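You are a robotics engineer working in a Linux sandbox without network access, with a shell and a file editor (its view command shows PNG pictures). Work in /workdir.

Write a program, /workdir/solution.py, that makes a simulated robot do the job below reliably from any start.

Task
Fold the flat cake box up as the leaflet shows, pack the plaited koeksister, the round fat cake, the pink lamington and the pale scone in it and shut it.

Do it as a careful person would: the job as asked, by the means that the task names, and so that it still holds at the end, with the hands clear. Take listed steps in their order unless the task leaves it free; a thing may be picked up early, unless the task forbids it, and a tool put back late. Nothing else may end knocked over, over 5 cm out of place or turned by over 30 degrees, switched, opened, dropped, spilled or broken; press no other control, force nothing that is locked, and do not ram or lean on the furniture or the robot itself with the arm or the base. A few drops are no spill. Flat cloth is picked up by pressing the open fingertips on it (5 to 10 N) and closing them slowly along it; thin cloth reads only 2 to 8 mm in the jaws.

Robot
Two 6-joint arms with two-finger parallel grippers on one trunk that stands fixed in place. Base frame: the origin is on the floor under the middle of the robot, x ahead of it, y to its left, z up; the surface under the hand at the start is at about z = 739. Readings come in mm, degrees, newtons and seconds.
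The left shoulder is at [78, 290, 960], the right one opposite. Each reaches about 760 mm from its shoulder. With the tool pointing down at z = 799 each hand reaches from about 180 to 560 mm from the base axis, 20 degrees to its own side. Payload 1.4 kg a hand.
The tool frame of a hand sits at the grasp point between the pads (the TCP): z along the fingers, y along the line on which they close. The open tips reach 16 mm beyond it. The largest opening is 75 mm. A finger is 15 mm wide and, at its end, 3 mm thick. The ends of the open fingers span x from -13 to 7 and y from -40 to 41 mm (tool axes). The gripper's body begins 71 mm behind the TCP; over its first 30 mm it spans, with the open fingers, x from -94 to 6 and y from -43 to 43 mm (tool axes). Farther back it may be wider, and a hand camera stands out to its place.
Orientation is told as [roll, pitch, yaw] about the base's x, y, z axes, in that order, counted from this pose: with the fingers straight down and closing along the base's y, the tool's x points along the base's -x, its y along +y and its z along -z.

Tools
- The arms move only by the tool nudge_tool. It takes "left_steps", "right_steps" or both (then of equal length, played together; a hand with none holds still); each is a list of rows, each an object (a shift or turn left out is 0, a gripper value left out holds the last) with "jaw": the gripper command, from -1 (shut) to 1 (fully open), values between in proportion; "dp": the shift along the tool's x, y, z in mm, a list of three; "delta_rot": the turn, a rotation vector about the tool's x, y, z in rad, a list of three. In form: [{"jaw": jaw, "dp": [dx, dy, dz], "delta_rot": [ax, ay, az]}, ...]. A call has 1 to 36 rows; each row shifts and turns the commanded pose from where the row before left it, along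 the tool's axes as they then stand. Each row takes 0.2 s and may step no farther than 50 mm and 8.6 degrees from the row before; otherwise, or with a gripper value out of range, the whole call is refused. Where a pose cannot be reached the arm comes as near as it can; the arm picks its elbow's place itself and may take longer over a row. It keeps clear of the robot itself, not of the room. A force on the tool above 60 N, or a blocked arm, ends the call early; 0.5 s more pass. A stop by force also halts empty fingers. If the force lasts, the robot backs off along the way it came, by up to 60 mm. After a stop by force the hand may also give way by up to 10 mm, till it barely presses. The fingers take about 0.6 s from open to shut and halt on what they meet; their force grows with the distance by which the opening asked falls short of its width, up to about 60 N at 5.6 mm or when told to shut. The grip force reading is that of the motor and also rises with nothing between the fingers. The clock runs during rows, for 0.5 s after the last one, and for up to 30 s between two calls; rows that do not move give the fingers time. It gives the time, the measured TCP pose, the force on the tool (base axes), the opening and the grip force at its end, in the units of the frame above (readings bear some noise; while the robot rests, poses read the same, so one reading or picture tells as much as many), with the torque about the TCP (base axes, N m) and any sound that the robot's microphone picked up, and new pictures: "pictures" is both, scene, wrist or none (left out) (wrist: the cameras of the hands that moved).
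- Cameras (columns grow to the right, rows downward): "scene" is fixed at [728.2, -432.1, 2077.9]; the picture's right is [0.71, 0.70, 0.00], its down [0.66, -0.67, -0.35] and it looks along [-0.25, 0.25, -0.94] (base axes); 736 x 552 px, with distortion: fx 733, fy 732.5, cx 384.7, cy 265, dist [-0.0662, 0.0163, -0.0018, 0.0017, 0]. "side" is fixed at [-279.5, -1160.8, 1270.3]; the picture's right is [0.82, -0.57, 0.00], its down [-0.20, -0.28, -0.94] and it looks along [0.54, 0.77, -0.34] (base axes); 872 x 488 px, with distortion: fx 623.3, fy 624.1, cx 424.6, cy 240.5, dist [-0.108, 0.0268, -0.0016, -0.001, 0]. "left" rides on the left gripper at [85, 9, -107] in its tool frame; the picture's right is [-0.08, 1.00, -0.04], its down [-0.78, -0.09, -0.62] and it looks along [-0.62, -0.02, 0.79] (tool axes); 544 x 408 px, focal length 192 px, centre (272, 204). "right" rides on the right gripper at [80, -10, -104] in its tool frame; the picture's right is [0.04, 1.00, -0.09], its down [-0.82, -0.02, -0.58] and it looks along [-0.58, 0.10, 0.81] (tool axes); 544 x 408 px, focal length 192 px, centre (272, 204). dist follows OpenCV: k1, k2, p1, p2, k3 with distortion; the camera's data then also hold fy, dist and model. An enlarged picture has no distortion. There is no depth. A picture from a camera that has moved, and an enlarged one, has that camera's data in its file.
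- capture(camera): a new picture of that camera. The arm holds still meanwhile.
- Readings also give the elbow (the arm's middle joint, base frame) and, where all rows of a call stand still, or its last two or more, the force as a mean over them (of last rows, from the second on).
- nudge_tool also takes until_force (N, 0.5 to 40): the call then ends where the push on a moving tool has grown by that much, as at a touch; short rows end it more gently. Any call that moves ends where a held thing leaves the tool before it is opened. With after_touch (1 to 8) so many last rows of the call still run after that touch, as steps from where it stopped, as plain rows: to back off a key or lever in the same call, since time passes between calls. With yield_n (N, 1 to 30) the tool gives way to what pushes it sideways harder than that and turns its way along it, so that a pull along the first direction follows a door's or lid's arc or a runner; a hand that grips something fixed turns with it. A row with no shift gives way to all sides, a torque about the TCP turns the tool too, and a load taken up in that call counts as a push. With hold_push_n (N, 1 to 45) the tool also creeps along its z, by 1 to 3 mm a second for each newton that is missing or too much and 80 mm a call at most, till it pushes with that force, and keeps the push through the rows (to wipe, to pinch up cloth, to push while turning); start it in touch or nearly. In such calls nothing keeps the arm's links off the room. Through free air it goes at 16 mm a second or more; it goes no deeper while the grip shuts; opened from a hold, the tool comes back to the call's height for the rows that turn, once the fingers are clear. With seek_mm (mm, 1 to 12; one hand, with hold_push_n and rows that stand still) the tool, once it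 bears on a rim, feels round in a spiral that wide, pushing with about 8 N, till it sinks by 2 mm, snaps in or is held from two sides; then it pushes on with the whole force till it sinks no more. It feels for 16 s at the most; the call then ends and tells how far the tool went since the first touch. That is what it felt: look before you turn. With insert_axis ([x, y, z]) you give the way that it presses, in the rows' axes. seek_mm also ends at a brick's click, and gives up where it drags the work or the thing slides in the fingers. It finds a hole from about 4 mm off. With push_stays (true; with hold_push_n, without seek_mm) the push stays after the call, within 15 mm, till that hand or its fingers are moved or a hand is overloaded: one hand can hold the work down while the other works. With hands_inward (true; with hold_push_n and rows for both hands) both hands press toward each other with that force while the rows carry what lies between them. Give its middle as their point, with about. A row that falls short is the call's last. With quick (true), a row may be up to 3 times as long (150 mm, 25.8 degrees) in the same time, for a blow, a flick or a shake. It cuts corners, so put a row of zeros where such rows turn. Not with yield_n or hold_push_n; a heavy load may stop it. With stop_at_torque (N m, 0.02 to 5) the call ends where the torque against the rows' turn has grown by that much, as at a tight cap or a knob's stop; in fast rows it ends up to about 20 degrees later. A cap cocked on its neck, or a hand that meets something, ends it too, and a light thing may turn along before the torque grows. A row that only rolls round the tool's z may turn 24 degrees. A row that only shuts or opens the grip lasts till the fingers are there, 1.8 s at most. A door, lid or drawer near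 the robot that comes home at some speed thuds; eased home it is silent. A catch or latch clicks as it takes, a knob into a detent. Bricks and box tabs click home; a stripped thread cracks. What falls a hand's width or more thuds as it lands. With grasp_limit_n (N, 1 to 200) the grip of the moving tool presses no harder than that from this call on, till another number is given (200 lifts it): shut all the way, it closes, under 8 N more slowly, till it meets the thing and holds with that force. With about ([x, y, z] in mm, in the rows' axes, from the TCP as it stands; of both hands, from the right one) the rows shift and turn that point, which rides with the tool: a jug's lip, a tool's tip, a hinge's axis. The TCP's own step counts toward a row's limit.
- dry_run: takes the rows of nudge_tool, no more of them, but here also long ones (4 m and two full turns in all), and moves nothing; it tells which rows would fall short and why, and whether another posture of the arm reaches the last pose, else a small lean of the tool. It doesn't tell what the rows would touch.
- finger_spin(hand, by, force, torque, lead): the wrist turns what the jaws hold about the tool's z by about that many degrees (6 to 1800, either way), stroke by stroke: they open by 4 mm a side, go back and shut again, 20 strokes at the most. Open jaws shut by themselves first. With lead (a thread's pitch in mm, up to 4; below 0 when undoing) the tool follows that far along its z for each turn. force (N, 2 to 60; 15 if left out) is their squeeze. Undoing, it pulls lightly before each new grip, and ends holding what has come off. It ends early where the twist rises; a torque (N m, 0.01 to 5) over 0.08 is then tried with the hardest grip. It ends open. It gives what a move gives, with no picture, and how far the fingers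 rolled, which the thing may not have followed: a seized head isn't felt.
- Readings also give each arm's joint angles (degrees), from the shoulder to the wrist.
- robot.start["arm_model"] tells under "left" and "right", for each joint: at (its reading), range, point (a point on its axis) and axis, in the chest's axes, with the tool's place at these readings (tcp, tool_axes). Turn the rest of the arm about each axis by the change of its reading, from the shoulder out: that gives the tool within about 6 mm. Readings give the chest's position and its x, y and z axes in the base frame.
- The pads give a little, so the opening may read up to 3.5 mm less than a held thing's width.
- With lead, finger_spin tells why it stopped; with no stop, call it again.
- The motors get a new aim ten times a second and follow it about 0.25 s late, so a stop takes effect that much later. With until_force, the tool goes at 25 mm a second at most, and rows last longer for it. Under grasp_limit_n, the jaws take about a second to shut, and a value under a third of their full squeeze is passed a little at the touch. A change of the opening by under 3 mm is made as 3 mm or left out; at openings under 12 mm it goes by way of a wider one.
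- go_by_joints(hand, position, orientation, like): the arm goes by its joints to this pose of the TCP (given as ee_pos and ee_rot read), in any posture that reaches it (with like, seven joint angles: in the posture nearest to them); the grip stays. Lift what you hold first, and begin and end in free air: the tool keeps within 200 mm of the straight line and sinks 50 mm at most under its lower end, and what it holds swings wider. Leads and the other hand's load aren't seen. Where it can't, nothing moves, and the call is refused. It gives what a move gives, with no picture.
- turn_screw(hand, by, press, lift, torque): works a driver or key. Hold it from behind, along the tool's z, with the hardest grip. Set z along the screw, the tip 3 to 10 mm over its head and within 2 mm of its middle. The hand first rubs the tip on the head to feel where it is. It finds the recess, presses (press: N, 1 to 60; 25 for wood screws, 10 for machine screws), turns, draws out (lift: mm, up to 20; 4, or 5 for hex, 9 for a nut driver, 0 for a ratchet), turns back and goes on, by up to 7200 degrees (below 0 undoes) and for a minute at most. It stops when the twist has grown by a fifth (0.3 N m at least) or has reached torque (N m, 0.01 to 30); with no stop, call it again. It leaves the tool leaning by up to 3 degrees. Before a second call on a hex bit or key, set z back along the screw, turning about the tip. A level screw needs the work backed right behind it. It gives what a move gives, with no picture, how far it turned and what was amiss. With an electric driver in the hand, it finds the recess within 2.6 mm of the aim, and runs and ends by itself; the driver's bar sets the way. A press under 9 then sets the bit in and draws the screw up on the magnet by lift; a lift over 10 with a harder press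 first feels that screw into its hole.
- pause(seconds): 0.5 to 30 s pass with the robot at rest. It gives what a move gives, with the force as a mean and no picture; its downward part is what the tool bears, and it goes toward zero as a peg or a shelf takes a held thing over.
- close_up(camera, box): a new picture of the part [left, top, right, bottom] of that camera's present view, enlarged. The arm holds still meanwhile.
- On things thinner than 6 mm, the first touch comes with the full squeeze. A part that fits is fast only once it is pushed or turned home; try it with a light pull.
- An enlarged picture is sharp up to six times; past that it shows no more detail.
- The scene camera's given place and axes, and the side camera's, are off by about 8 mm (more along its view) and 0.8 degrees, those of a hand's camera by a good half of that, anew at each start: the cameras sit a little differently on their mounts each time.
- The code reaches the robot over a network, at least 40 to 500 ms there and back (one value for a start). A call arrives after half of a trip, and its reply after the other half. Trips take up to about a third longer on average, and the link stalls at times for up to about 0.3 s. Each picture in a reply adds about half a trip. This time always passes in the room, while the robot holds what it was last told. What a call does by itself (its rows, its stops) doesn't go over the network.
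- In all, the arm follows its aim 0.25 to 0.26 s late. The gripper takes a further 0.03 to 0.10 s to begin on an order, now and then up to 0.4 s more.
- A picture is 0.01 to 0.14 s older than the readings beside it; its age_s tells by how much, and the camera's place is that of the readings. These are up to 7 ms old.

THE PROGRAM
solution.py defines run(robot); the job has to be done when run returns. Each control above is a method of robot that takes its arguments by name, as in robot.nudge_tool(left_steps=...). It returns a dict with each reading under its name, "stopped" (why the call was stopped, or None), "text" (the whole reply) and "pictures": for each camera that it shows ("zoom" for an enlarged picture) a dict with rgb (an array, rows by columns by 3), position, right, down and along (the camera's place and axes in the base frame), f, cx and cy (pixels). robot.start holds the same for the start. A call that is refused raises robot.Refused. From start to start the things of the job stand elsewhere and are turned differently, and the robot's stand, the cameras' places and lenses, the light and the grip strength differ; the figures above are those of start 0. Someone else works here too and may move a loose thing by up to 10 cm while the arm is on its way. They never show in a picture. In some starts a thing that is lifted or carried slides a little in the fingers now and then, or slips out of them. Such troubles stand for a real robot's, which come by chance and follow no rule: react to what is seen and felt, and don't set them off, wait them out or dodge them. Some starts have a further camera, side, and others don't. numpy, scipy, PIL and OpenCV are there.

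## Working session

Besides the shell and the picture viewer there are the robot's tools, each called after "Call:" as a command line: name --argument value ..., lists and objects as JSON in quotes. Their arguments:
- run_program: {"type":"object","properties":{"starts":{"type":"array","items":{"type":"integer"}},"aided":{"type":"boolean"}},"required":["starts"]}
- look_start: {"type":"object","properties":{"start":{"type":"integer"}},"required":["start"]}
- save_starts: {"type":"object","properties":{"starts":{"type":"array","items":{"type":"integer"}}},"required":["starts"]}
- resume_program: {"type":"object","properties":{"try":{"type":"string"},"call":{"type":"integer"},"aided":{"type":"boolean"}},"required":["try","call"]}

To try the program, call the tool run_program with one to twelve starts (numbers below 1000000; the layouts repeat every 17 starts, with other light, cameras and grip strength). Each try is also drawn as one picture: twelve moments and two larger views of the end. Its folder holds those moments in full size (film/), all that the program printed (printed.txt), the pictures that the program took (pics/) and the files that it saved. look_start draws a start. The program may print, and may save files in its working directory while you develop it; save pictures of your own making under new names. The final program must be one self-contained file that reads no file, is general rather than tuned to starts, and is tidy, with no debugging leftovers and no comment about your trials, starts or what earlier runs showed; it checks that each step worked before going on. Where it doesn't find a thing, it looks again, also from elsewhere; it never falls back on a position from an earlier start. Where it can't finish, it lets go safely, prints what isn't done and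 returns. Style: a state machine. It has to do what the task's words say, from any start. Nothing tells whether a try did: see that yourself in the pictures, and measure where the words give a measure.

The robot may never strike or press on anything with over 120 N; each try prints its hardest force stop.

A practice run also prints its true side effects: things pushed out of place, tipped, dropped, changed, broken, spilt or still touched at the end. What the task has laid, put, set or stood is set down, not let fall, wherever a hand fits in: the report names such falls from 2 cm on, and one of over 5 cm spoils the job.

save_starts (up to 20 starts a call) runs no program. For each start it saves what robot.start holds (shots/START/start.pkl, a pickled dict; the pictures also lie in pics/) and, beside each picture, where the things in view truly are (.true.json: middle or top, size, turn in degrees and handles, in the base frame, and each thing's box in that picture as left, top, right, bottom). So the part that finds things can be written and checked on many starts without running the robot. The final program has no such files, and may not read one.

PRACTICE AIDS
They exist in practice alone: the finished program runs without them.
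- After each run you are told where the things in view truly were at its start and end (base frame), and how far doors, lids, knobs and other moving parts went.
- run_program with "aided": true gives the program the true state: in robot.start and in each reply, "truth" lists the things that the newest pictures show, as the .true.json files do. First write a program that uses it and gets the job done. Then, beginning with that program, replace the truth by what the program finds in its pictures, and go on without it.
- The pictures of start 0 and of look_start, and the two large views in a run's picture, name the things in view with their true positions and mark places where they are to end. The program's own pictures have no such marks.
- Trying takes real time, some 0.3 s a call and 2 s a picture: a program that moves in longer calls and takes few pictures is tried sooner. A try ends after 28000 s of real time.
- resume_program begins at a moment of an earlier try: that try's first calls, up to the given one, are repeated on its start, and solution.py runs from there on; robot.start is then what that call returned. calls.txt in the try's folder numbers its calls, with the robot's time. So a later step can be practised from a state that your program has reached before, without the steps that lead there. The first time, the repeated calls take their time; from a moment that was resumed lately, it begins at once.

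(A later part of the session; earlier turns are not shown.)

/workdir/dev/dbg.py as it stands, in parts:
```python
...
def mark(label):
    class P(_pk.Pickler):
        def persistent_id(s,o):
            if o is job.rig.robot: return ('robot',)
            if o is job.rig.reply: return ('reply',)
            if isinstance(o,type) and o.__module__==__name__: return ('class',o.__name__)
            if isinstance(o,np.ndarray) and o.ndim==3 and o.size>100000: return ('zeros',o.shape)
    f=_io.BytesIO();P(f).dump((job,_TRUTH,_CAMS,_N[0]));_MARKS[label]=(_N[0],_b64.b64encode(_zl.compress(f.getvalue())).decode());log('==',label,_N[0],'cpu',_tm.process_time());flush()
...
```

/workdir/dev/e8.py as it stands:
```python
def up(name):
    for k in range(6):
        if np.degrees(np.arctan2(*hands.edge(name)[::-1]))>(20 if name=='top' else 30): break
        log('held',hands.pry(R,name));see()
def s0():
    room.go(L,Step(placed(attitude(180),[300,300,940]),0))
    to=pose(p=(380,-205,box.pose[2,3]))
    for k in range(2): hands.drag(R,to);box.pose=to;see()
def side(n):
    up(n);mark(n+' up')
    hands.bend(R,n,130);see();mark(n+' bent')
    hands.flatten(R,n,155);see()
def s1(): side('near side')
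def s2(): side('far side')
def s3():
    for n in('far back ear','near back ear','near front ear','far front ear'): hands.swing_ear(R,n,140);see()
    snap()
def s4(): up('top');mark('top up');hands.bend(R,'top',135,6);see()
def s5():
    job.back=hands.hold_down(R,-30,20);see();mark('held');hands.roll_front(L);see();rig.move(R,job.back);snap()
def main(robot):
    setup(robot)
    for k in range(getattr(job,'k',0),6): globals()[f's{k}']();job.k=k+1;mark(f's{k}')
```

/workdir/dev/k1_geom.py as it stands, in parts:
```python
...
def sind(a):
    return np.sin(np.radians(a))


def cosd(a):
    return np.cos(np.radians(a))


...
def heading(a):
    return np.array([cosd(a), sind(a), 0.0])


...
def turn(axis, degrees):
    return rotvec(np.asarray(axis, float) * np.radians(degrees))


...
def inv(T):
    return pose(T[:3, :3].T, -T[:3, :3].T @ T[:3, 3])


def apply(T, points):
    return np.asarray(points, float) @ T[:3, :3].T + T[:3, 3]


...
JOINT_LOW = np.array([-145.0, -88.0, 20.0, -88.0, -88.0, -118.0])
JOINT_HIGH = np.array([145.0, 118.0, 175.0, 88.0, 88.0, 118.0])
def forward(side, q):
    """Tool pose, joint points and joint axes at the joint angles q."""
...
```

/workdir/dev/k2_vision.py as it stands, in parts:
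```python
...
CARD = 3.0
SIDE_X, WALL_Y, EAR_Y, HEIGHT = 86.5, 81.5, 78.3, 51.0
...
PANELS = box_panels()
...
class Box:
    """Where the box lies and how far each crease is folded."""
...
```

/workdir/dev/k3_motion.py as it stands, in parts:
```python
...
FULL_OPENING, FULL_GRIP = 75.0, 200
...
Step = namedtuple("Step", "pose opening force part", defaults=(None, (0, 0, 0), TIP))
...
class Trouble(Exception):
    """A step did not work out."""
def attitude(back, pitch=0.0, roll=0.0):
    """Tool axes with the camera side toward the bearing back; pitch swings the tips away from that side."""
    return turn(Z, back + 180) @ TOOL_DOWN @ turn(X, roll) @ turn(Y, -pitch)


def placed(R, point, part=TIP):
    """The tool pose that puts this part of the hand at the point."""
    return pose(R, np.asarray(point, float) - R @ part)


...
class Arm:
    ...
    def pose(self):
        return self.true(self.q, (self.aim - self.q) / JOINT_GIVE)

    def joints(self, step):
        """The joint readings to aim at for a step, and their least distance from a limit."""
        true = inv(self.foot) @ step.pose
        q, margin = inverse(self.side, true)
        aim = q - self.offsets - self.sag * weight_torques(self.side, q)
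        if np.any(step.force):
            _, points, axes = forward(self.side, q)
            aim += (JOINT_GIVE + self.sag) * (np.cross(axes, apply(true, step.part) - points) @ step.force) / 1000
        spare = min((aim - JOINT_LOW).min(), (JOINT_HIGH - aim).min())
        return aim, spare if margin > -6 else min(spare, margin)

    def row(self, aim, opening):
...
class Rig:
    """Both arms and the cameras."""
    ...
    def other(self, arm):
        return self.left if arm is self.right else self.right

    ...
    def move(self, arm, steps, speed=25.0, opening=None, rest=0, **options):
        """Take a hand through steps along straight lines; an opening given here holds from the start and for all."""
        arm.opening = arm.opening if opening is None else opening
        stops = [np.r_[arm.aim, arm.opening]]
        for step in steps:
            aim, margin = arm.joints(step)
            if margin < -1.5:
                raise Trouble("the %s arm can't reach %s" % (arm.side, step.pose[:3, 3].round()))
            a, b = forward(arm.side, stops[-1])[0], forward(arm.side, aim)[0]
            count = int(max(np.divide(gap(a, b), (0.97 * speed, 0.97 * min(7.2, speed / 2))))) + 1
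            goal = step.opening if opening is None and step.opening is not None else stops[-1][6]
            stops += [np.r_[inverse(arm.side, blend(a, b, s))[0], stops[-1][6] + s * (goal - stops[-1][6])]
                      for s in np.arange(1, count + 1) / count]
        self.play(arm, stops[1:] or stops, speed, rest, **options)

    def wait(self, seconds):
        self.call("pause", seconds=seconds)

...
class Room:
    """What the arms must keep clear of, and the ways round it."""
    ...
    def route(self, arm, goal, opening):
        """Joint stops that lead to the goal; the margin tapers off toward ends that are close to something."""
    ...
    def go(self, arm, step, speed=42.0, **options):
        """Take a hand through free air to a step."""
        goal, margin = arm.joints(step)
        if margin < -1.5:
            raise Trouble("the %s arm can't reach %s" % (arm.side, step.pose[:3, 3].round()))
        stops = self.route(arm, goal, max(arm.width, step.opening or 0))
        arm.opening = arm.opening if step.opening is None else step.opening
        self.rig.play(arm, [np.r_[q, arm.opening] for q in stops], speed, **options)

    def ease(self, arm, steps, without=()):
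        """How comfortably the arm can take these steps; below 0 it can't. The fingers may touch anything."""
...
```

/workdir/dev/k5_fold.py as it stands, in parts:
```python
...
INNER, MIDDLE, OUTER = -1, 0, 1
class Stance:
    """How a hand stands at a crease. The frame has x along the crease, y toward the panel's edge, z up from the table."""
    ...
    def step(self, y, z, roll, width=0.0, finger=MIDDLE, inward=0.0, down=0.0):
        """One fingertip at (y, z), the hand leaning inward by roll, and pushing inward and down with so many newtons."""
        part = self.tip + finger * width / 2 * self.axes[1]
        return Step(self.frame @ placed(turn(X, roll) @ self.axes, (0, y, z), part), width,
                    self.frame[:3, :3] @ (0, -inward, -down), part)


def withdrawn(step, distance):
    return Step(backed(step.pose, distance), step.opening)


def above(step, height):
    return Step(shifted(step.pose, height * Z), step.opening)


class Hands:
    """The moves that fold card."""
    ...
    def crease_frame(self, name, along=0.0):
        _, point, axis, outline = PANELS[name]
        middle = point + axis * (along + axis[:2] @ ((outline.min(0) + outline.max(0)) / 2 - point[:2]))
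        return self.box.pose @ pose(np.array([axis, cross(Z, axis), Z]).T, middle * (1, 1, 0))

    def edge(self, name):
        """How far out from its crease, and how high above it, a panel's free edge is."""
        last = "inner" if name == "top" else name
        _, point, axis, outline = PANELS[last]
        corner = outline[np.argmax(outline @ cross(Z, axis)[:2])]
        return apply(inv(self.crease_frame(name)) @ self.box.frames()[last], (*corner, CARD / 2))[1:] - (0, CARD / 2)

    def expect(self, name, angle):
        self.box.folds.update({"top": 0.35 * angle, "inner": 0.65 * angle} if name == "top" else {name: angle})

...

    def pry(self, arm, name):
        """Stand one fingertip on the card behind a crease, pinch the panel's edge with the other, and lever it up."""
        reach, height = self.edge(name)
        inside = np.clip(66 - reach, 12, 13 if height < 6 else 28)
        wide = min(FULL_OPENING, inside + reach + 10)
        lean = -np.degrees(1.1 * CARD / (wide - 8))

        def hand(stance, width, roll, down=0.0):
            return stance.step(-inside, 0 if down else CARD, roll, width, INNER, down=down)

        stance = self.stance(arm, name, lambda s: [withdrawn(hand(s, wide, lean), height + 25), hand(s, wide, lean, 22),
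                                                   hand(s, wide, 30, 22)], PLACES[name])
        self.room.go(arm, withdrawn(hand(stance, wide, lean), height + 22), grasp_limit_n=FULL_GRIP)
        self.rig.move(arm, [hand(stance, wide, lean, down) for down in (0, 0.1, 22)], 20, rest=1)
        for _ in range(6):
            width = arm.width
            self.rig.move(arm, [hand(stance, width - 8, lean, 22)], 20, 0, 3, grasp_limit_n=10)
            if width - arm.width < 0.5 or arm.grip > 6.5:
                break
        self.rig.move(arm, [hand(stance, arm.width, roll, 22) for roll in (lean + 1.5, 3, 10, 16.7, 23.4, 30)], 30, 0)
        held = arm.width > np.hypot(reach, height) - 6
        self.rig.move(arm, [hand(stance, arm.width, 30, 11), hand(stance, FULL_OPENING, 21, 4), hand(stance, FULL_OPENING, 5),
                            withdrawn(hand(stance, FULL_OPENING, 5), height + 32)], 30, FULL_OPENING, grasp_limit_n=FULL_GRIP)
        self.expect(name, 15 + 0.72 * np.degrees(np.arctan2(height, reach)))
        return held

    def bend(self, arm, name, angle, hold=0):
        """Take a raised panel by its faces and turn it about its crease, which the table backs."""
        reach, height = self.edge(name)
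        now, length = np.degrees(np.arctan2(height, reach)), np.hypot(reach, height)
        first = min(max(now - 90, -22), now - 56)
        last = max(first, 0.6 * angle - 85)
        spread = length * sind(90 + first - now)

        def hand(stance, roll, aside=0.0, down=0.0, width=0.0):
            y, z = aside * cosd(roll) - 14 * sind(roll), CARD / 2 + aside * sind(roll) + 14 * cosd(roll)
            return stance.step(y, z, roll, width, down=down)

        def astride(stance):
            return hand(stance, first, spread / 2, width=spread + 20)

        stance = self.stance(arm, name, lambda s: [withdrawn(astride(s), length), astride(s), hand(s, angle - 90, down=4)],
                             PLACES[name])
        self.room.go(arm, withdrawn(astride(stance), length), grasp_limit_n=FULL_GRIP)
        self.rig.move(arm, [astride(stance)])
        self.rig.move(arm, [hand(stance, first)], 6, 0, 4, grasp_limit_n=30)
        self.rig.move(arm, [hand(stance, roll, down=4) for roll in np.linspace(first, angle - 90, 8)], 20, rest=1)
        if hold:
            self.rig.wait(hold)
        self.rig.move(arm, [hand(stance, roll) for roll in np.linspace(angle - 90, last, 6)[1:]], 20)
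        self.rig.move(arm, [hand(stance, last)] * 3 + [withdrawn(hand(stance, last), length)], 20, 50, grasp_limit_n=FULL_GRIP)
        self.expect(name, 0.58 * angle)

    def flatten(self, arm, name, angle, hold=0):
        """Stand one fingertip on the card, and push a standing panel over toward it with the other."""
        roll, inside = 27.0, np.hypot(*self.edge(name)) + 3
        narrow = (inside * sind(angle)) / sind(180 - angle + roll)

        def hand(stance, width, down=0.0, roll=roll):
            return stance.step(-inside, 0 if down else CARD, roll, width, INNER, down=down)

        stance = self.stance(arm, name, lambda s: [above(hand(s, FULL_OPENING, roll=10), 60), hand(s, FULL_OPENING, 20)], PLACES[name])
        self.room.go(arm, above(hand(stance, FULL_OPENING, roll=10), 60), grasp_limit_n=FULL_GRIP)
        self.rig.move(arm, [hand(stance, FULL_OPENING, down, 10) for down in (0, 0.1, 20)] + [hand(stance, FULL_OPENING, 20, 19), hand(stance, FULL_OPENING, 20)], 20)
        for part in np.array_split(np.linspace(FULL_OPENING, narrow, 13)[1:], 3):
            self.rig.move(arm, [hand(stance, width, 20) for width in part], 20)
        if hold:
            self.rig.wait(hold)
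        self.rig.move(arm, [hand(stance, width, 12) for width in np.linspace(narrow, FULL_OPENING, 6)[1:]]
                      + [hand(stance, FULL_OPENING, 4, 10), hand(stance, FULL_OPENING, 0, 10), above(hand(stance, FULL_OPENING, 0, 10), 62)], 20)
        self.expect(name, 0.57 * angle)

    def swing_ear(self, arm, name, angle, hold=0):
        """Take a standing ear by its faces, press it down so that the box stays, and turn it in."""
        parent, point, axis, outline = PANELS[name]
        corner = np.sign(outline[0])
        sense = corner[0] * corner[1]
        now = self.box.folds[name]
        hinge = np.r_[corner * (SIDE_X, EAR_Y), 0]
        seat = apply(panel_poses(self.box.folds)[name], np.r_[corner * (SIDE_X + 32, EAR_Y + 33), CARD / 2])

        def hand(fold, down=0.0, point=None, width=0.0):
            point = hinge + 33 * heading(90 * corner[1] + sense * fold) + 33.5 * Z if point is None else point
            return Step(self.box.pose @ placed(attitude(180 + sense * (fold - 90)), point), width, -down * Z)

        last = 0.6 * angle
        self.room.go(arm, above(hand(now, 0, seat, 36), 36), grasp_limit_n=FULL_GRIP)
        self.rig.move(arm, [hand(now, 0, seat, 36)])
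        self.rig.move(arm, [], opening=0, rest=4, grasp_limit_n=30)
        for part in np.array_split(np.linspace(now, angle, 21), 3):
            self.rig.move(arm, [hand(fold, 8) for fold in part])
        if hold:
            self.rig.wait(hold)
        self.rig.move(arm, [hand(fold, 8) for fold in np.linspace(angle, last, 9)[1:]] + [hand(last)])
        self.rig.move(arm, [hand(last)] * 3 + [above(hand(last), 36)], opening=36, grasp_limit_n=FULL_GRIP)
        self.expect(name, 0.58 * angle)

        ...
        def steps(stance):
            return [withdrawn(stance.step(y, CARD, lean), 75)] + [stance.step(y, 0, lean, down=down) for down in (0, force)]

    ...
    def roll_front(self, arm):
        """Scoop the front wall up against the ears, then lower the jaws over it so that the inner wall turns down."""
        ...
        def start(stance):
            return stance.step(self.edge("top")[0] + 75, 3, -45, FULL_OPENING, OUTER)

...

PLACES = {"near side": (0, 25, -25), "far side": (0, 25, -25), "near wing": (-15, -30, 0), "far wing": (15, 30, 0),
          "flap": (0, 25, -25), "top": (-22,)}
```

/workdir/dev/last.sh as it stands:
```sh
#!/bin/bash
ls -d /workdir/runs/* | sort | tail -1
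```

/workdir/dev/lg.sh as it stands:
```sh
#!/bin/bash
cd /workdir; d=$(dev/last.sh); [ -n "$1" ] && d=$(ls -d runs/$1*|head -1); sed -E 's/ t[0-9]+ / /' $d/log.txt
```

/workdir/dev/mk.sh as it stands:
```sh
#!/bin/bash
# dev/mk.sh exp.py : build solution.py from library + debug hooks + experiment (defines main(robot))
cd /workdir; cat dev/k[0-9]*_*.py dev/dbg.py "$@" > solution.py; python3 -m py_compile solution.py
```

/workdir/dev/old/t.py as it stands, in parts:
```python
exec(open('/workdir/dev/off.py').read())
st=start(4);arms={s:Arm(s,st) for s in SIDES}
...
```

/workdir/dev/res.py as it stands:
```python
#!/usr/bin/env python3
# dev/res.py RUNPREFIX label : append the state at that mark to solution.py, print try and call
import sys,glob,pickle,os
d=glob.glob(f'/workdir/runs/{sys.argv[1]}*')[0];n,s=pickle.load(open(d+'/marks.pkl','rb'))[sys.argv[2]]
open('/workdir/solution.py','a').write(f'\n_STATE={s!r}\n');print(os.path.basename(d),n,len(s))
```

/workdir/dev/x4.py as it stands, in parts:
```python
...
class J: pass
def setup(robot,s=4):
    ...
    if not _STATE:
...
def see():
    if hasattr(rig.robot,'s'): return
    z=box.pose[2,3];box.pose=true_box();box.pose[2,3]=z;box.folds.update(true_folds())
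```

```bash
cd /workdir && python3 - <<'E'
p='/workdir/dev/k5_fold.py';s=open(p).read()
a=s.index("        def astride(stance):");b=s.index("        self.rig.move(arm, [hand(stance, first)], 6")
s=s[:a]+'''        def astride(stance):
            return [stance.step(reach + 11, height + 16, first / 3, reach + 18, OUTER),
                    stance.step(reach + 10, height - 6, first * 0.7, (reach + spread) / 2 + 18, OUTER),
                    stance.step(reach + 8 + (height - 4) * sind(first), max(4, 14 + spread * sind(first)), first, spread + 17, OUTER)]

        stance = self.stance(arm, name, lambda s: astride(s) + [hand(s, angle - 90, down=4)], PLACES[name])
        self.room.go(arm, astride(stance)[0], grasp_limit_n=FULL_GRIP)
        self.rig.move(arm, astride(stance)[1:], 15)
'''+s[b:]
s=s.replace('''        def hand(stance, roll, aside=0.0, down=0.0, width=0.0):
            y, z = aside * cosd(roll) - 14 * sind(roll), CARD / 2 + aside * sind(roll) + 14 * cosd(roll)
            return stance.step(y, z, roll, width, down=down)
''','''        def hand(stance, roll, down=0.0):
            return stance.step(-14 * sind(roll), CARD / 2 + 14 * cosd(roll), roll, down=down)
''')
open(p,'w').write(s)
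E
cat > dev/feas.py <<'E'
exec(open('/workdir/dev/off.py').read())
def log(*a): pass
class Rb: start=start(4)
class Done(Exception): pass
rig=Rig(Rb);box=Box(np.eye(4));room=Room(rig,box);hands=Hands(rig,room,box);L,R=rig.left,rig.right
def put(arm,T,w=0): arm.q=arm.aim=arm.joints(Step(T))[0];arm.width=w
def st(self,arm,name,steps,places,pitches=(0,10,-10,20,30)):
    raise Done(max((room.ease(arm,steps(Stance(self.crease_frame(name,a),b,p)),[name]),a,b,p) for a in places for b in(180,0) for p in pitches))
Hands.stance=st
def ev(f,folds):
    box.folds=dict.fromkeys(PANELS,0.0);box.folds.update(folds)
    try: f()
    except Done as e: v=e.args[0][0];return v+100 if v<-60 else v
UP={k:86 for k in PANELS if 'side' in k or 'ear' in k[4:]}
E
cat > /tmp/f1.py <<'E'
exec(open('/workdir/dev/feas.py').read())
print('pry/bend/flat: nS fS nW fW Fl top | front')
for x,y,psi in [(360,-215,0),(380,-215,0),(400,-215,0),(420,-215,0),(380,-150,0),(380,-280,0),(400,-280,0),(380,-215,15),(390,-215,-15),(400,-150,-10),(380,-150,15),(350,-100,25),(380,-280,15)]:
    box.pose=pose(turn(Z,psi),(x,y,742));put(L,placed(attitude(180),[300,300,940]));o=[]
    for n in('near side','far side','near wing','far wing','flap'):
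        o.append('%3.0f %3.0f %3.0f'%(min(ev(lambda:hands.pry(R,n),{n:a}) for a in(0,26)),ev(lambda:hands.bend(R,n,130),{n:34}),ev(lambda:hands.flatten(R,n,155),{n:72})))
    o.append('%3.0f %3.0f'%(ev(lambda:hands.pry(R,'top'),UP),ev(lambda:hands.bend(R,'top',135),dict(UP,inner=26))))
    put(R,placed(attitude(180),[300,-500,940]))
    o.append('%3.0f'%ev(lambda:hands.roll_front(L),dict(UP,top=30,inner=48)))
    print(x,y,'%3d'%psi,' | '.join(o))
E
python3 /tmp/f1.py
```

```text
pry/bend/flat: nS fS nW fW Fl top | front
360 -215   0  -9  -3  43 |  37  11  46 |   5   3  46 |  38  15  49 |  49  40  54 |  38  16 |  22
380 -215   0   8  15  40 |  35   3  47 |  22  17  45 |  40   8  49 |  49  45  53 |  38  25 |  28
400 -215   0  25  14  38 |  33 -15  48 |  33  16  41 |  39  -6  50 |  52  44  53 |  38  28 |  28
420 -215   0  34  14  35 |  28 -35  46 |  34  16  38 |  34 -29  48 |  57  45  57 |  38  28 |  28
380 -150   0  10  15  45 |  41   4  50 |  19  16  39 |  36   5  47 |  52  46  54 |  31  17 |  43
380 -280   0   3  15  38 |  32   1  45 |  23  18  47 |  45   8  51 |  42  40  53 |  38  33 |  -9
400 -280   0  20  14  35 |  29 -17  45 |  30  22  43 |  41 -14  55 |  52  44  58 |  38  38 | -15
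380 -215  15  17  10  36 |  30  -7  43 |  40  24  46 |  43  -9  55 |  52  40  58 |  38  19 |  12
390 -215 -15  35  22  49 |  40  15  48 | -24  -6  34 |  37  12  43 |  42  33  46 |  38  15 |  38
400 -150 -10  32  24  49 |  45  10  52 |   2   9  38 |  36   7  41 |  54  50  55 |  35 -16 |  49
380 -150  15   9  11  35 |  29 -23  47 |  37  18  41 |  38 -17  51 |  55  43  56 |  37  12 |  32
350 -100  25  -6  -6  35 |  29 -23  46 |  37  18  41 |  38 -17  51 |  56  43  56 |  13 -22 |   1
380 -280  15  24  10  39 |  35   5  47 |  41  32  49 |  47 -10  56 |  54  26  57 |  38  25 | -48
```

```bash
cd /workdir && python3 - <<'E'
p='/workdir/dev/k5_fold.py';s=open(p).read()
s=s.replace('''        held = arm.width > np.hypot(reach, height) - 6
''','''        for _ in range(3):
            self.rig.move(arm, [hand(stance, arm.width, 30, 22)], 30, 0, 5)
        held = arm.width > np.hypot(reach, height) - 6
''').replace("self.expect(name, 15 + 0.72 *","self.expect(name, 21 + 0.85 *")
open(p,'w').write(s)
p='/workdir/dev/e8.py';s=open(p).read()
s=s.replace("(20 if name=='top' else 30)","(27 if name=='top' else 52)").replace("    hands.bend(R,n,130);see();mark(n+' bent')\n","    assert box.folds[n]>50\n").replace("(380,-205","(385,-205").replace("range(6):\n        if np","range(5):\n        if np")
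open(p,'w').write(s)
E
dev/mk.sh dev/x4.py dev/e8.py; python3 dev/fake.py; grep -v '^#' /tmp/fake/log.txt | grep -v 'held [TF]' | uniq|tail -22; grep '^#' /tmp/fake/log.txt | tail -1
```

```text
== s0 9 cpu 0.6
stance near side 9.3 [-86.5   0.    0. ] [-9.8  0.   1.7]
stance near side 11.0 [-86.5   0.    0. ] [-9.8  0.   1.7]
stance near side 13.8 [-86.5   0.    0. ] [-10.   0.   0.]
== near side up 36 cpu 0.9
stance near side 14.0 [-86.5   0.    0. ] [-10.   0.   0.]
== s1 42 cpu 0.9
stance far side 14.0 [86.5  0.   0. ] [-10.   0.   0.]
== far side up 69 cpu 1.2
stance far side 14.0 [86.5  0.   0. ] [-10.   0.   0.]
== s2 75 cpu 1.2
== s3 108 cpu 1.7
stance top 14.0 [-22.  132.5   0. ] [-10.   0.   0.]
== top up 126 cpu 1.8
stance top 14.0 [-22.  132.5   0. ] [-10.   0.   0.]
== s4 133 cpu 1.8
stance bottom 14.0 [-22.   0.   0.] [-10.   0.   0.]
== held 135 cpu 1.9
stance front 10.8 [-35.   81.5   0. ] [-9.4  0.  -3.4]
== s5 151 cpu 2.0
== end 151 cpu 2.0
#150 t325 r[-66 -128 76] F[0 0 0] w0
```

Call:
run_program --starts '[4]' --aided true

```text
start 4: the program ran to its end; ended at 336 s after 148 calls; force stops 0; side effects: none; picture: runs/023_start4/film.png
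truly, at the start (base frame, mm): flat cake box middle [428.0, -132.0, 735.0], turned -179.0 degrees; plaited koeksister middle [394.0, 350.0, 748.0], turned -134.0 degrees; flat cake box inside top [428.0, -134.0, 737.0], turned -179.0 degrees; round fat cake middle [446.0, 316.0, 752.0], turned 173.0 degrees; pink lamington middle [529.0, 281.0, 751.0], turned 37.0 degrees; pale scone middle [607.0, 281.0, 752.0], turned 91.0 degrees; flat cake box right front ear middle [314.0, -28.0, 735.0], turned to -0.0 degrees (shut 90.0, open 0.0); flat cake box right side middle [316.0, -135.0, 735.0], turned to 0.0 degrees (shut 90.0, open 0.0); flat cake box front wall middle [425.0, -25.0, 735.0], turned to -0.0 degrees (shut 90.0, open 0.0); flat cake box wall top middle [425.0, 4.0, 735.0], turned to -0.0 degrees (shut 90.0, open 0.0); flat cake box inner wall middle [424.0, 32.0, 735.0], turned to -0.0 degrees (shut 90.0, open 0.0); flat cake box right back ear middle [319.0, -242.0, 735.0], turned to 0.0 degrees (shut 90.0, open 0.0); flat cake box back wall middle [431.0, -239.0, 735.0], turned to -0.0 degrees (shut 90.0, open 0.0); flat cake box left front ear middle [537.0, -22.0, 735.0], turned to -0.0 degrees (shut 90.0, open 0.0); flat cake box left side middle [540.0, -129.0, 735.0], turned to 0.0 degrees (shut 90.0, open 0.0); enamel cake tray middle [509.0, 306.0, 740.0], turned -106.0 degrees
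truly, at the end (base frame, mm): flat cake box middle [386.0, -178.0, 735.0], turned 178.0 degrees; plaited koeksister middle [394.0, 350.0, 748.0], turned -134.0 degrees; flat cake box inside top [386.0, -180.0, 737.0], turned 178.0 degrees; round fat cake middle [446.0, 316.0, 752.0], turned 173.0 degrees; pink lamington middle [529.0, 281.0, 751.0], turned 37.0 degrees; pale scone middle [607.0, 281.0, 752.0], turned 91.0 degrees; flat cake box back wall middle [383.0, -285.0, 735.0], turned to 0.0 degrees (shut 90.0, open 0.0); flat cake box front wall middle [389.0, -71.0, 735.0], turned to 0.0 degrees (shut 90.0, open 0.0); flat cake box right back ear middle [274.0, -281.0, 747.0], turned to 0.2 degrees (shut 90.0, open 0.0); flat cake box wall top middle [390.0, -42.0, 735.0], turned to -0.2 degrees (shut 90.0, open 0.0); flat cake box right side middle [277.0, -175.0, 747.0], turned to 27.6 degrees (shut 90.0, open 0.0); flat cake box right front ear middle [280.0, -67.0, 747.0], turned to 0.0 degrees (shut 90.0, open 0.0); flat cake box inner wall middle [391.0, -13.0, 735.0], turned to 0.2 degrees (shut 90.0, open 0.0); flat cake box lid middle [380.0, -387.0, 735.0], turned to -0.0 degrees (shut 90.0, open 0.0); flat cake box left back ear middle [495.0, -288.0, 736.0], turned to 0.7 degrees (shut 90.0, open 0.0); flat cake box left side middle [498.0, -181.0, 735.0], turned to 0.1 degrees (shut 90.0, open 0.0)
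truly, parts that move: flat cake box right front ear turns from 90 (shut) to 0 (open) degrees: -0 at the start, -0 to -0 on the way, 0 at the end; flat cake box right side turns from 90 (shut) to 0 (open) degrees: 0 at the start, 0 to 64 on the way, 27.6 at the end; flat cake box front wall turns from 90 (shut) to 0 (open) degrees: -0 at the start, -0 to 0.5 on the way, 0 at the end; flat cake box wall top turns from 90 (shut) to 0 (open) degrees: -0 at the start, -0.2 to 0.1 on the way, -0.2 at the end; flat cake box inner wall turns from 90 (shut) to 0 (open) degrees: -0 at the start, -0 to 0.2 on the way, 0.2 at the end; flat cake box right back ear turns from 90 (shut) to 0 (open) degrees: 0 at the start, 0 to 0.2 on the way, 0.2 at the end; flat cake box back wall turns from 90 (shut) to 0 (open) degrees: -0 at the start, -0.1 to 0.1 on the way, 0 at the end; flat cake box left front ear turns from 90 (shut) to 0 (open) degrees: -0 at the start, -0 to 0.1 on the way, 0.1 at the end
```

```bash
cd /workdir; dev/lg.sh | head -90
```

```text
#1 l[-121 434 207] F[-5 -1 -2] w0 g41 |428,-132 y1
#2 r[0 -51 29] F[-2 1 2] w75
#3 r[-3 -51 3] F[-5 -1 8] w75
#4 r[-14 -74 3] F[3 3 5] w75 |405,-180 y1
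#5 r[-13 -74 28] F[0 -1 0] w75 |405,-180 y0
#6 r[-21 -74 28] F[-4 -1 0] w75
#7 r[-22 -76 3] F[2 2 5] w75
#8 r[-22 -75 3] F[-1 1 7] w75
#9 r[-20 -74 29] F[0 1 -2] w75
== s0 9 cpu 0.5
stance near side 9.3 [-86.5   0.    0. ] [-9.8  0.   1.7]
#10 r[-133 -27 23] F[3 2 -3] w75
#11 r[-132 -34 2] F[-1 1 24] w75
#12 r[-121 -34 3] F[-1 3 21] w55 |404,-180 y0
#13 r[-114 -34 3] F[-2 1 23] w42 g9 |403,-180 y0
#14 r[-112 -34 20] F[-5 -1 25] w42 g8 nS33
#15 r[-112 -34 20] F[-3 1 24] w42 g8
#16 r[-112 -34 20] F[-2 2 25] w42 g8
#17 r[-112 -34 20] F[-4 1 25] w42 g8
#18 r[-126 -24 40] F[0 -2 -4] w75 nS10
held False
stance near side 11.0 [-86.5   0.    0. ] [-9.8  0.   1.7]
#19 r[-125 -24 42] F[5 3 -2] w75
#20 r[-122 -33 3] F[-1 -1 26] w75
#21 r[-110 -31 3] F[-1 0 23] w49 g13 |402,-179 y1
#22 r[-110 -32 19] F[-4 -1 23] w47 g6 nS45
#23 r[-109 -32 19] F[0 0 22] w47 g6
#24 r[-109 -32 19] F[0 1 22] w47 g6
#25 r[-109 -32 19] F[0 0 22] w47 g6
#26 r[-118 -19 56] F[0 -2 -2] w75 |402,-180 y1 nS22
held True
stance near side 13.8 [-86.5   0.    0. ] [-10.   0.   0.]
#27 r[-116 -22 55] F[3 3 0] w75
#28 r[-116 -28 0] F[-1 0 26] w75 |402,-179 y1
#29 r[-106 -27 1] F[1 -1 24] w55 g5 |401,-179 y1
#30 r[-104 -27 2] F[-4 2 26] w54 g11 nS24
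#31 r[-102 -27 17] F[-4 0 23] w49 g10 nS63
#32 r[-102 -27 18] F[-1 1 21] w49 g8
#33 r[-102 -27 18] F[-2 1 22] w49 g8
#34 r[-102 -27 18] F[-2 1 22] w49 g8
#35 r[-108 -24 70] F[1 1 -2] w75 nS35
held True
== near side up 35 cpu 0.8
stance near side 14.0 [-86.5   0.    0. ] [-10.   0.   0.]
#36 r[-86 -24 70] F[-4 -1 0] w75
#37 r[-86 -26 21] F[-2 1 20] w74 nS27
#38 r[-79 -26 18] F[-2 1 21] w58 |400,-179 y1
#39 r[-74 -26 15] F[-5 0 22] w43
#40 r[-67 -26 12] F[-3 1 20] w28 |399,-179 y1
#41 r[-84 -24 74] F[0 0 -2] w75
== s1 41 cpu 0.9
stance far side 14.0 [86.5  0.   0. ] [-10.   0.   0.]
#42 r[97 -28 24] F[-2 -2 -1] w75
#43 r[95 -27 5] F[-4 -1 24] w74
#44 r[103 -27 4] F[0 0 21] w59 g6
#45 r[96 -28 4] F[-5 0 21] w42 g11 |400,-179 y1
#46 r[82 -25 9] F[4 0 16] w16 |400,-180 y1
#47 r[75 -26 5] F[6 0 13] w0 g8
#48 r[75 -26 5] F[6 0 14] w0 g8 |399,-180 y1
#49 r[76 -26 5] F[5 -1 13] w0 g8 |398,-180 y1
#50 r[102 -27 38] F[5 0 -2] w75 |392,-179 y0
held False
stance far side 14.0 [86.5  0.   0. ] [-10.   0.   0.]
#51 r[100 -26 41] F[-10 -1 1] w75
#52 r[99 -25 5] F[-5 0 24] w74
#53 r[105 -24 4] F[-1 -1 22] w63 g6
#54 r[102 -23 4] F[6 0 20] w55 g6
#55 r[98 -23 4] F[0 0 20] w44 g8
#56 r[82 -24 10] F[4 -1 14] w18 |393,-179 y0
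#57 r[74 -24 5] F[5 0 13] w0 g40 |393,-180 y0
#58 r[74 -24 5] F[6 1 14] w0 g40
#59 r[74 -24 5] F[6 1 15] w0 g40
#60 r[100 -27 57] F[-7 0 -1] w75 |385,-178 y0
held False
stance far side 14.0 [86.5  0.   0. ] [-10.   0.   0.]
#61 r[99 -27 55] F[-7 0 1] w75
#62 r[98 -26 4] F[-5 0 26] w74
#63 r[104 -22 3] F[-5 -2 21] w63 g11 |385,-178 y-1
#64 r[88 -23 14] F[0 -1 17] w35 |385,-179 y-1
#65 r[72 -24 4] F[1 0 15] w0 |387,-179 y-1
#66 r[73 -25 5] F[5 1 15] w0 |386,-179 y-1
#67 r[73 -25 5] F[6 1 14] w0
#68 r[96 -24 70] F[1 0 -2] w75 |381,-178 y-1
held False
== far side up 68 cpu 1.1
stance far side 14.0 [86.5  0.   0. ] [-10.   0.   0.]
#69 r[76 -25 70] F[7 0 -2] w75
#70 r[69 -24 20] F[0 -2 22] w74
#71 r[62 -23 17] F[0 -1 21] w58 |382,-179 y-1
#72 r[56 -24 14] F[2 -2 20] w44 |383,-179 y-1
```

```bash
cd /workdir && sed -i "s/if hasattr(rig.robot,'s'): return/if __name__=='sol': return/" dev/x4.py && python3 - <<'E'
p='/workdir/dev/k5_fold.py';s=open(p).read()
s=s.replace('''        for _ in range(3):
            self.rig.move(arm, [hand(stance, arm.width, 30, 22)], 30, 0, 5)
''','''        self.rig.move(arm, [hand(stance, arm.width, 30, 22)], 30, 0, 15)
''')
open(p,'w').write(s)
E
dev/mk.sh dev/x4.py dev/e8.py
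```

```text
(no output)
```

Call:
run_program --starts '[4]' --aided true

```text
start 4: the program ran to its end; ended at 202 s after 83 calls; force stops 0; side effects: none; picture: runs/024_start4/film.png
truly, at the start (base frame, mm): flat cake box middle [428.0, -132.0, 735.0], turned -179.0 degrees; plaited koeksister middle [394.0, 350.0, 748.0], turned -134.0 degrees; flat cake box inside top [428.0, -134.0, 737.0], turned -179.0 degrees; round fat cake middle [446.0, 316.0, 752.0], turned 173.0 degrees; pink lamington middle [529.0, 281.0, 751.0], turned 37.0 degrees; pale scone middle [607.0, 281.0, 752.0], turned 91.0 degrees; flat cake box right front ear middle [314.0, -28.0, 735.0], turned to -0.0 degrees (shut 90.0, open 0.0); flat cake box right side middle [316.0, -135.0, 735.0], turned to 0.0 degrees (shut 90.0, open 0.0); flat cake box front wall middle [425.0, -25.0, 735.0], turned to -0.0 degrees (shut 90.0, open 0.0); flat cake box wall top middle [425.0, 4.0, 735.0], turned to -0.0 degrees (shut 90.0, open 0.0); flat cake box inner wall middle [424.0, 32.0, 735.0], turned to -0.0 degrees (shut 90.0, open 0.0); flat cake box right back ear middle [319.0, -242.0, 735.0], turned to 0.0 degrees (shut 90.0, open 0.0); flat cake box back wall middle [431.0, -239.0, 735.0], turned to -0.0 degrees (shut 90.0, open 0.0); flat cake box left front ear middle [537.0, -22.0, 735.0], turned to -0.0 degrees (shut 90.0, open 0.0); flat cake box left side middle [540.0, -129.0, 735.0], turned to 0.0 degrees (shut 90.0, open 0.0); enamel cake tray middle [509.0, 306.0, 740.0], turned -106.0 degrees
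truly, at the end (base frame, mm): flat cake box middle [497.0, -178.0, 735.0], turned 141.0 degrees; plaited koeksister middle [394.0, 350.0, 748.0], turned -134.0 degrees; flat cake box inside top [496.0, -180.0, 737.0], turned 141.0 degrees; round fat cake middle [446.0, 316.0, 752.0], turned 173.0 degrees; pink lamington middle [529.0, 281.0, 751.0], turned 37.0 degrees; pale scone middle [607.0, 281.0, 752.0], turned 91.0 degrees; flat cake box left back ear middle [491.0, -299.0, 765.0], turned to 48.3 degrees (shut 90.0, open 0.0); flat cake box back wall middle [429.0, -261.0, 735.0], turned to 0.0 degrees (shut 90.0, open 0.0); flat cake box left side middle [568.0, -237.0, 760.0], turned to 77.6 degrees (shut 90.0, open 0.0); flat cake box left lid wing middle [441.0, -407.0, 735.0], turned to 0.2 degrees (shut 90.0, open 0.0); flat cake box lid middle [364.0, -340.0, 735.0], turned to -0.0 degrees (shut 90.0, open 0.0); flat cake box right back ear middle [347.0, -192.0, 750.0], turned to 0.3 degrees (shut 90.0, open 0.0); flat cake box right side middle [414.0, -110.0, 750.0], turned to 35.0 degrees (shut 90.0, open 0.0); flat cake box left front ear middle [637.0, -154.0, 760.0], turned to -0.1 degrees (shut 90.0, open 0.0); flat cake box right lid wing middle [284.0, -278.0, 736.0], turned to 1.2 degrees (shut 90.0, open 0.0); flat cake box front wall middle [566.0, -95.0, 735.0], turned to 0.0 degrees (shut 90.0, open 0.0)
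truly, parts that move: flat cake box right front ear turns from 90 (shut) to 0 (open) degrees: -0 at the start, -0.8 to 0.1 on the way, 0 at the end; flat cake box right side turns from 90 (shut) to 0 (open) degrees: 0 at the start, 0 to 122.2 on the way, 35 at the end; flat cake box front wall turns from 90 (shut) to 0 (open) degrees: -0 at the start, -0 to 0.7 on the way, 0 at the end; flat cake box wall top turns from 90 (shut) to 0 (open) degrees: -0 at the start, -0 to -0 on the way, -0 at the end; flat cake box inner wall turns from 90 (shut) to 0 (open) degrees: -0 at the start, -0 to -0 on the way, -0 at the end; flat cake box right back ear turns from 90 (shut) to 0 (open) degrees: 0 at the start, -0.8 to 0.4 on the way, 0.3 at the end; flat cake box back wall turns from 90 (shut) to 0 (open) degrees: -0 at the start, -0 to 0.9 on the way, 0 at the end; flat cake box left front ear turns from 90 (shut) to 0 (open) degrees: -0 at the start, -6.8 to -0 on the way, -0.1 at the end
), grasp_limit_n=FULL_GRIP)
    ~~~~~~~~~~~~^^^^^^^^^^^^^^^^^^^^^^^^^^^^^^^^^^^^^^^^^^^^^^^^^^^^^^^^^^^^^^^^^
  File "solution.py", line 692, in go
    raise Trouble("the %s arm can't reach %s" % (arm.side, step.pose[:3, 3].round()))
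<run_path>.Trouble: the right arm can't reach [ 339. -194.  805.]
```

```bash
cd /workdir; dev/lg.sh | grep -v stance | tail -n +8 | head -90
```

```text
#8 r[-5 -59 3] F[3 3 6] w75 |394,-195 y0
#9 r[-4 -55 29] F[-5 -1 0] w75 |393,-196 y0
== s0 9 cpu 0.4
#10 r[-113 -3 23] F[-2 -3 1] w75
#11 r[-111 -8 2] F[-1 0 26] w75
#12 r[-105 -6 3] F[-5 1 24] w61 g16 |393,-196 y1
#13 r[-102 -6 21] F[-1 0 23] w58 g9 nS39
#14 r[-102 -6 22] F[-2 1 23] w58 g9
#15 r[-107 2 38] F[1 -1 -3] w75 nS18
held True
#16 r[-107 0 39] F[2 3 -1] w75
#17 r[-108 -3 0] F[-2 0 25] w75
#18 r[-100 -3 2] F[-2 0 24] w64 g9 |392,-195 y1
#19 r[-96 -4 19] F[-4 -1 21] w56 g5 nS63
#20 r[-100 -4 19] F[-2 0 22] w53 g8 |395,-195 y0 nS61
#21 r[-103 -3 55] F[0 0 -3] w75 |395,-196 y0 nS32
held True
#22 r[-103 -1 50] F[3 0 1] w75
#23 r[-101 -4 1] F[-4 1 25] w75
#24 r[-97 -4 1] F[-2 0 26] w63 g20 |395,-195 y0
#25 r[-90 -3 18] F[-3 -2 22] w51 g8 nS78
#26 r[-94 -4 18] F[-2 1 22] w48 g8 nS76
#27 r[-95 1 65] F[0 1 -2] w75 |395,-196 y0 nS41
held True
#28 r[-97 -1 56] F[3 2 0] w75
#29 r[-98 -3 0] F[-1 -2 25] w75
#30 r[-91 -3 1] F[-4 1 24] w65 g11 |395,-195 y1
#31 r[-83 -3 17] F[-3 -1 22] w47 g4 nS90
#32 r[-86 -1 7] F[2 2 17] w3 g14 |394,-195 y1 nS122
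#33 r[-99 3 72] F[-1 -1 -4] w75 |403,-198 y0 nS67
held False
== near side up 33 cpu 0.7
#34 r[-70 1 68] F[-6 -1 1] w75
#35 r[-95 0 23] F[-5 0 20] w74 |421,-205 y-2 nS48
#36 r[-100 2 21] F[-6 -1 20] w61 g6 |427,-206 y-2 nS43
#37 r[-111 2 19] F[-4 1 20] w46 g13 |439,-207 y-3 nS35
#38 r[-115 -1 24] F[-1 2 22] w34 g28 |441,-206 y-3 nS37
#39 r[-119 5 72] F[1 1 -2] w75 |451,-209 y-4 nS34 nW1
== s1 39 cpu 0.8
#40 r[110 1 22] F[-14 -3 2] w75
#41 r[110 1 2] F[-9 0 21] w74
#42 r[106 3 3] F[3 0 22] w61 g8 |452,-209 y-4
#43 r[100 3 19] F[2 2 22] w58 g10 fS40
#44 r[100 4 19] F[2 0 21] w57 g10
#45 r[106 1 36] F[5 0 -2] w75 fS19
held True
#46 r[107 0 39] F[-12 -2 0] w75
#47 r[107 2 2] F[-4 -1 24] w74
#48 r[102 2 2] F[2 0 23] w64 g10 |453,-209 y-4
#49 r[96 4 18] F[1 0 23] w54 g8 |451,-210 y-4 fS60
#50 r[96 4 18] F[0 -2 23] w54 g7
#51 r[103 -1 55] F[12 2 -2] w75 |451,-209 y-4 fS32
held True
#52 r[103 1 48] F[-13 -1 0] w75
#53 r[101 2 2] F[-5 0 24] w74
#54 r[97 3 2] F[-5 -1 22] w62 g14 |452,-210 y-4
#55 r[87 5 17] F[1 0 21] w51 g8 fS77
#56 r[93 3 17] F[1 0 22] w48 g6 |449,-209 y-4 fS74
#57 r[98 1 65] F[2 1 -1] w75 fS39
held True
#58 r[98 1 55] F[-15 -2 0] w75
#59 r[96 2 2] F[-4 0 25] w74
#60 r[92 4 3] F[-3 0 22] w63 g8 |451,-209 y-4
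#61 r[83 3 16] F[-2 0 23] w46 g6 fS87
#62 r[101 3 19] F[5 0 16] w32 g10 |450,-209 y-4 fS80
#63 r[104 2 70] F[-1 0 -1] w75 |436,-209 y-4 fS43
held False
#64 r[97 -1 56] F[-8 -1 0] w75
#65 r[96 2 2] F[-9 -1 25] w74
#66 r[90 2 2] F[-4 -1 22] w62 g12 |437,-209 y-4
#67 r[79 3 15] F[0 -2 21] w45 g3 fS91
#68 r[68 2 9] F[-2 -1 21] w18 g6 |438,-209 y-4 fS134
#69 r[88 2 72] F[-1 0 -3] w75 |437,-209 y-4 fS73
held False
== far side up 69 cpu 1.2
#70 r[72 2 71] F[9 2 -2] w75
#71 r[64 3 20] F[1 1 21] w74 fS85
#72 r[58 3 17] F[0 -2 22] w59 fS103
#73 r[52 2 14] F[0 0 21] w44 |438,-209 y-4 fS123
#74 r[54 3 14] F[-3 0 18] w29 g3 |437,-210 y-4 fS140 fFE-7 fBE-7
#75 r[70 2 71] F[-1 0 -2] w75 fS77 fFE-0 fBE-0
== s2 75 cpu 1.3
#76 r[94 -108 69] F[9 2 -1] w36
#77 r[93 -109 32] F[-8 -1 2] w36
#78 r[86 -110 26] F[-3 0 1] w2 g30 |444,-209 y-5 TILT1 fS89 fBE-2
#79 r[65 -101 26] F[8 1 5] w2 g29 fS91 fBE40
#80 r[54 -79 27] F[-1 -1 6] w2 g29 |444,-209 y-5 fBE89
#81 r[57 -72 28] F[5 4 6] w2 g29 |501,-178 y-39 nS35 fBE103
#82 r[62 -97 29] F[0 0 -2] w2 g29 |497,-178 y-40 fS89 fBE48
#83 r[64 -98 70] F[3 3 -3] w36 |497,-178 y-39 fS78
```

```bash
cd /workdir && python3 - <<'E'
p='/workdir/dev/k5_fold.py';s=open(p).read()
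a=s.index("    def pry(");b=s.index("    def bend(")
s=s[:a]+'''    def pry(self, arm, name, top=38.0):
        """Stand one fingertip on the card behind a crease, pinch the panel's edge with the other, and lever it up."""
        reach, height = self.edge(name)
        inside = np.clip(66 - reach, 12, 13 if height < 6 else 45)
        wide = min(FULL_OPENING, inside + reach + 10)
        lean = -np.degrees(1.1 * CARD / (wide - 8)) if height < 20 else np.degrees((height - 20) / 75)

        def hand(stance, width, roll, down=0.0, inward=0.0):
            return stance.step(-inside, 0 if down else CARD, roll, width, INNER, inward, down)

        stance = self.stance(arm, name, lambda s: [above(hand(s, wide, lean), height + 22), hand(s, wide, lean, 22),
                                                   hand(s, wide, top, 22)], PLACES[name])
        self.room.go(arm, above(hand(stance, wide, lean), height + 22), grasp_limit_n=FULL_GRIP)
        self.rig.move(arm, [hand(stance, wide, lean, down) for down in (0, 0.1, 20)], 20, rest=1)
        for _ in range(6):
            width = arm.width
            self.rig.move(arm, [hand(stance, width - 8, lean, 21)], 20, 0, 3, grasp_limit_n=10)
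            if width - arm.width < 0.5 or arm.grip > 6.5:
                break
        self.rig.move(arm, [hand(stance, arm.width, roll, 22, max(0, roll / 10))
                            for roll in (lean + 1.5, *np.linspace(lean + 6, top, 6))], 30, 0)
        for rest in (3, 8):
            self.rig.move(arm, [hand(stance, arm.width - 3, top, 22, 4)], 30, 0, rest)
        inside = -stance.place(arm, INNER)[0]
        self.rig.move(arm, [hand(stance, arm.width, top, 12), hand(stance, FULL_OPENING, top - 7, 10), hand(stance, FULL_OPENING, 15),
                            above(hand(stance, FULL_OPENING, 5), height + 32)], 20, FULL_OPENING, grasp_limit_n=FULL_GRIP)
        self.expect(name, 24 + 0.85 * np.degrees(np.arctan2(height, reach)))

'''+s[b:]
a=s.index("    def flatten(");b=s.index("    def swing_ear(")
s=s[:a]+'''    def flatten(self, arm, name, angle, hold=0):
        """Stand one fingertip on the card, and push a standing panel over toward it with the other."""
        roll, inside = 35.0, min(65 - self.edge(name)[0], 58)
        narrow = (inside * sind(angle) + 2) / sind(180 - angle + roll)

        def hand(stance, width, roll, down=0.0, inward=0.0):
            return stance.step(-inside, 0 if down else CARD, roll, width, INNER, inward, down)

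        stance = self.stance(arm, name, lambda s: [above(hand(s, FULL_OPENING, 10), 60), hand(s, FULL_OPENING, roll, 24)], PLACES[name])
        self.room.go(arm, above(hand(stance, FULL_OPENING, 10), 60), grasp_limit_n=FULL_GRIP)
        self.rig.move(arm, [hand(stance, FULL_OPENING, 10, down) for down in (0, 0.1, 12)]
                      + [hand(stance, FULL_OPENING, 22, 20, 1), hand(stance, FULL_OPENING, roll, 24, 2)], 20)
        for part in np.array_split(np.linspace(FULL_OPENING, narrow, 13)[1:], 2):
            self.rig.move(arm, [hand(stance, width, roll, 24, 4) for width in part], 20)
        if hold:
            self.rig.wait(hold)
        inside = -stance.place(arm, INNER)[0]
        self.rig.move(arm, [hand(stance, width, roll, 12) for width in np.linspace(narrow, FULL_OPENING, 4)[1:]]
                      + [hand(stance, FULL_OPENING, 18, 4), hand(stance, FULL_OPENING, 12), above(hand(stance, FULL_OPENING, 10), 62)], 20)
        self.expect(name, 0.57 * angle)

'''+s[b:]
s=s.replace('''

def withdrawn(''','''
    def place(self, arm, finger):
        """Where one of the arm's fingertips is now, as (y, z)."""
        return apply(inv(self.frame) @ arm.pose, self.tip + finger * arm.width / 2 * self.axes[1])[1:]


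def withdrawn(''')
s=s.replace("(SIDE_X + 32, EAR_Y + 33)","(SIDE_X + 33, EAR_Y + 40)").replace("hinge + 33 * heading(90 * corner[1] + sense * fold) + 33.5 * Z","hinge + 40 * heading(90 * corner[1] + sense * fold) + 34.5 * Z")
s=s.replace("np.linspace(now, angle, 21), 3)","np.linspace(now, angle, 21), 4)").replace("hand(fold, 8)","hand(fold, 12)")
open(p,'w').write(s)
p='/workdir/dev/e8.py';s=open(p).read()
s=s.replace("(27 if name=='top' else 52)","(70 if name=='top' else 68)").replace("hands.flatten(R,n,155);see()","for k in range(2):\n        if box.folds[n]<83: hands.flatten(R,n,152,4);see()").replace("log('held',hands.pry(R,name))","hands.pry(R,name)").replace("hands.bend(R,'top',135,6);see()","hands.edge('top')[0]>20 and hands.bend(R,'top',135,6);see()")
s=s.replace("hands.swing_ear(R,n,140);see()","hands.swing_ear(R,n,140,4);see();assert box.folds[n]>65")
open(p,'w').write(s)
E
dev/mk.sh dev/x4.py dev/e8.py; python3 dev/fake.py; grep -v '^#' /tmp/fake/log.txt | tail -3; dev/res.py 024 s0; head -12 runs/024*/calls.txt
```

```text
           ^^^^^^^^^^^^^^^^^^^^^^^^^^^^^^^^^^^^^^^^^^^^^^^^^^^^^^^^^^^^^^^^^^^^^^^^^^^^^^^^^^^^^^^^^^^^^^
  File "/workdir/solution.py", line 607, in move
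    raise Trouble("the %s arm can't reach %s" % (arm.side, step.pose[:3, 3].round()))
sol.Trouble: the right arm can't reach [ 399. -207.  747.]

sol.Trouble: the right arm can't reach [ 399. -207.  747.]

== end 16 cpu 0.8
024_start4 9 5988
1 1.1 s nudge_tool
2 3.2 s nudge_tool
3 4.6 s nudge_tool
4 7.6 s nudge_tool
5 9.2 s nudge_tool
6 10.2 s nudge_tool
7 11.5 s nudge_tool
8 13.7 s nudge_tool
9 15.2 s nudge_tool
10 18.9 s nudge_tool
11 21.0 s nudge_tool
12 22.6 s nudge_tool
```

```bash
cd /workdir && python3 - <<'E'
p='/workdir/dev/k3_motion.py';s=open(p).read()
s=s.replace('''        return aim, spare if margin > -6 else min(spare, margin)
''','''        return np.clip(aim, JOINT_LOW, JOINT_HIGH), spare if margin > -6 else min(spare, margin)

    def aim_at(self, step):
        if self.joints(Step(step.pose))[1] < -1.5:
            raise Trouble("the %s arm can't reach %s" % (self.side, step.pose[:3, 3].round()))
        return self.joints(step)[0]
''').replace('''            aim, margin = arm.joints(step)
            if margin < -1.5:
                raise Trouble("the %s arm can't reach %s" % (arm.side, step.pose[:3, 3].round()))
            a, b = forward(arm.side, stops[-1])[0], forward(arm.side, aim)[0]
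''','''            a, b = forward(arm.side, stops[-1])[0], forward(arm.side, arm.aim_at(step))[0]
''').replace('''        goal, margin = arm.joints(step)
        if margin < -1.5:
            raise Trouble("the %s arm can't reach %s" % (arm.side, step.pose[:3, 3].round()))
        stops = self.route(arm, goal, max''','''        stops = self.route(arm, arm.aim_at(step), max''')
open(p,'w').write(s)
E
dev/mk.sh dev/x4.py dev/e8.py; python3 dev/fake.py; grep -v '^#' /tmp/fake/log.txt | tail -3; dev/res.py 024 s0
```

```text
e, arm.aim_at(step))[0]
                                                              ~~~~~~~~~~^^^^^^
  File "/workdir/solution.py", line 545, in aim_at
    raise Trouble("the %s arm can't reach %s" % (self.side, step.pose[:3, 3].round()))
sol.Trouble: the right arm can't reach [ 399. -207.  747.]

sol.Trouble: the right arm can't reach [ 399. -207.  747.]

== end 16 cpu 0.7
024_start4 9 5988
```

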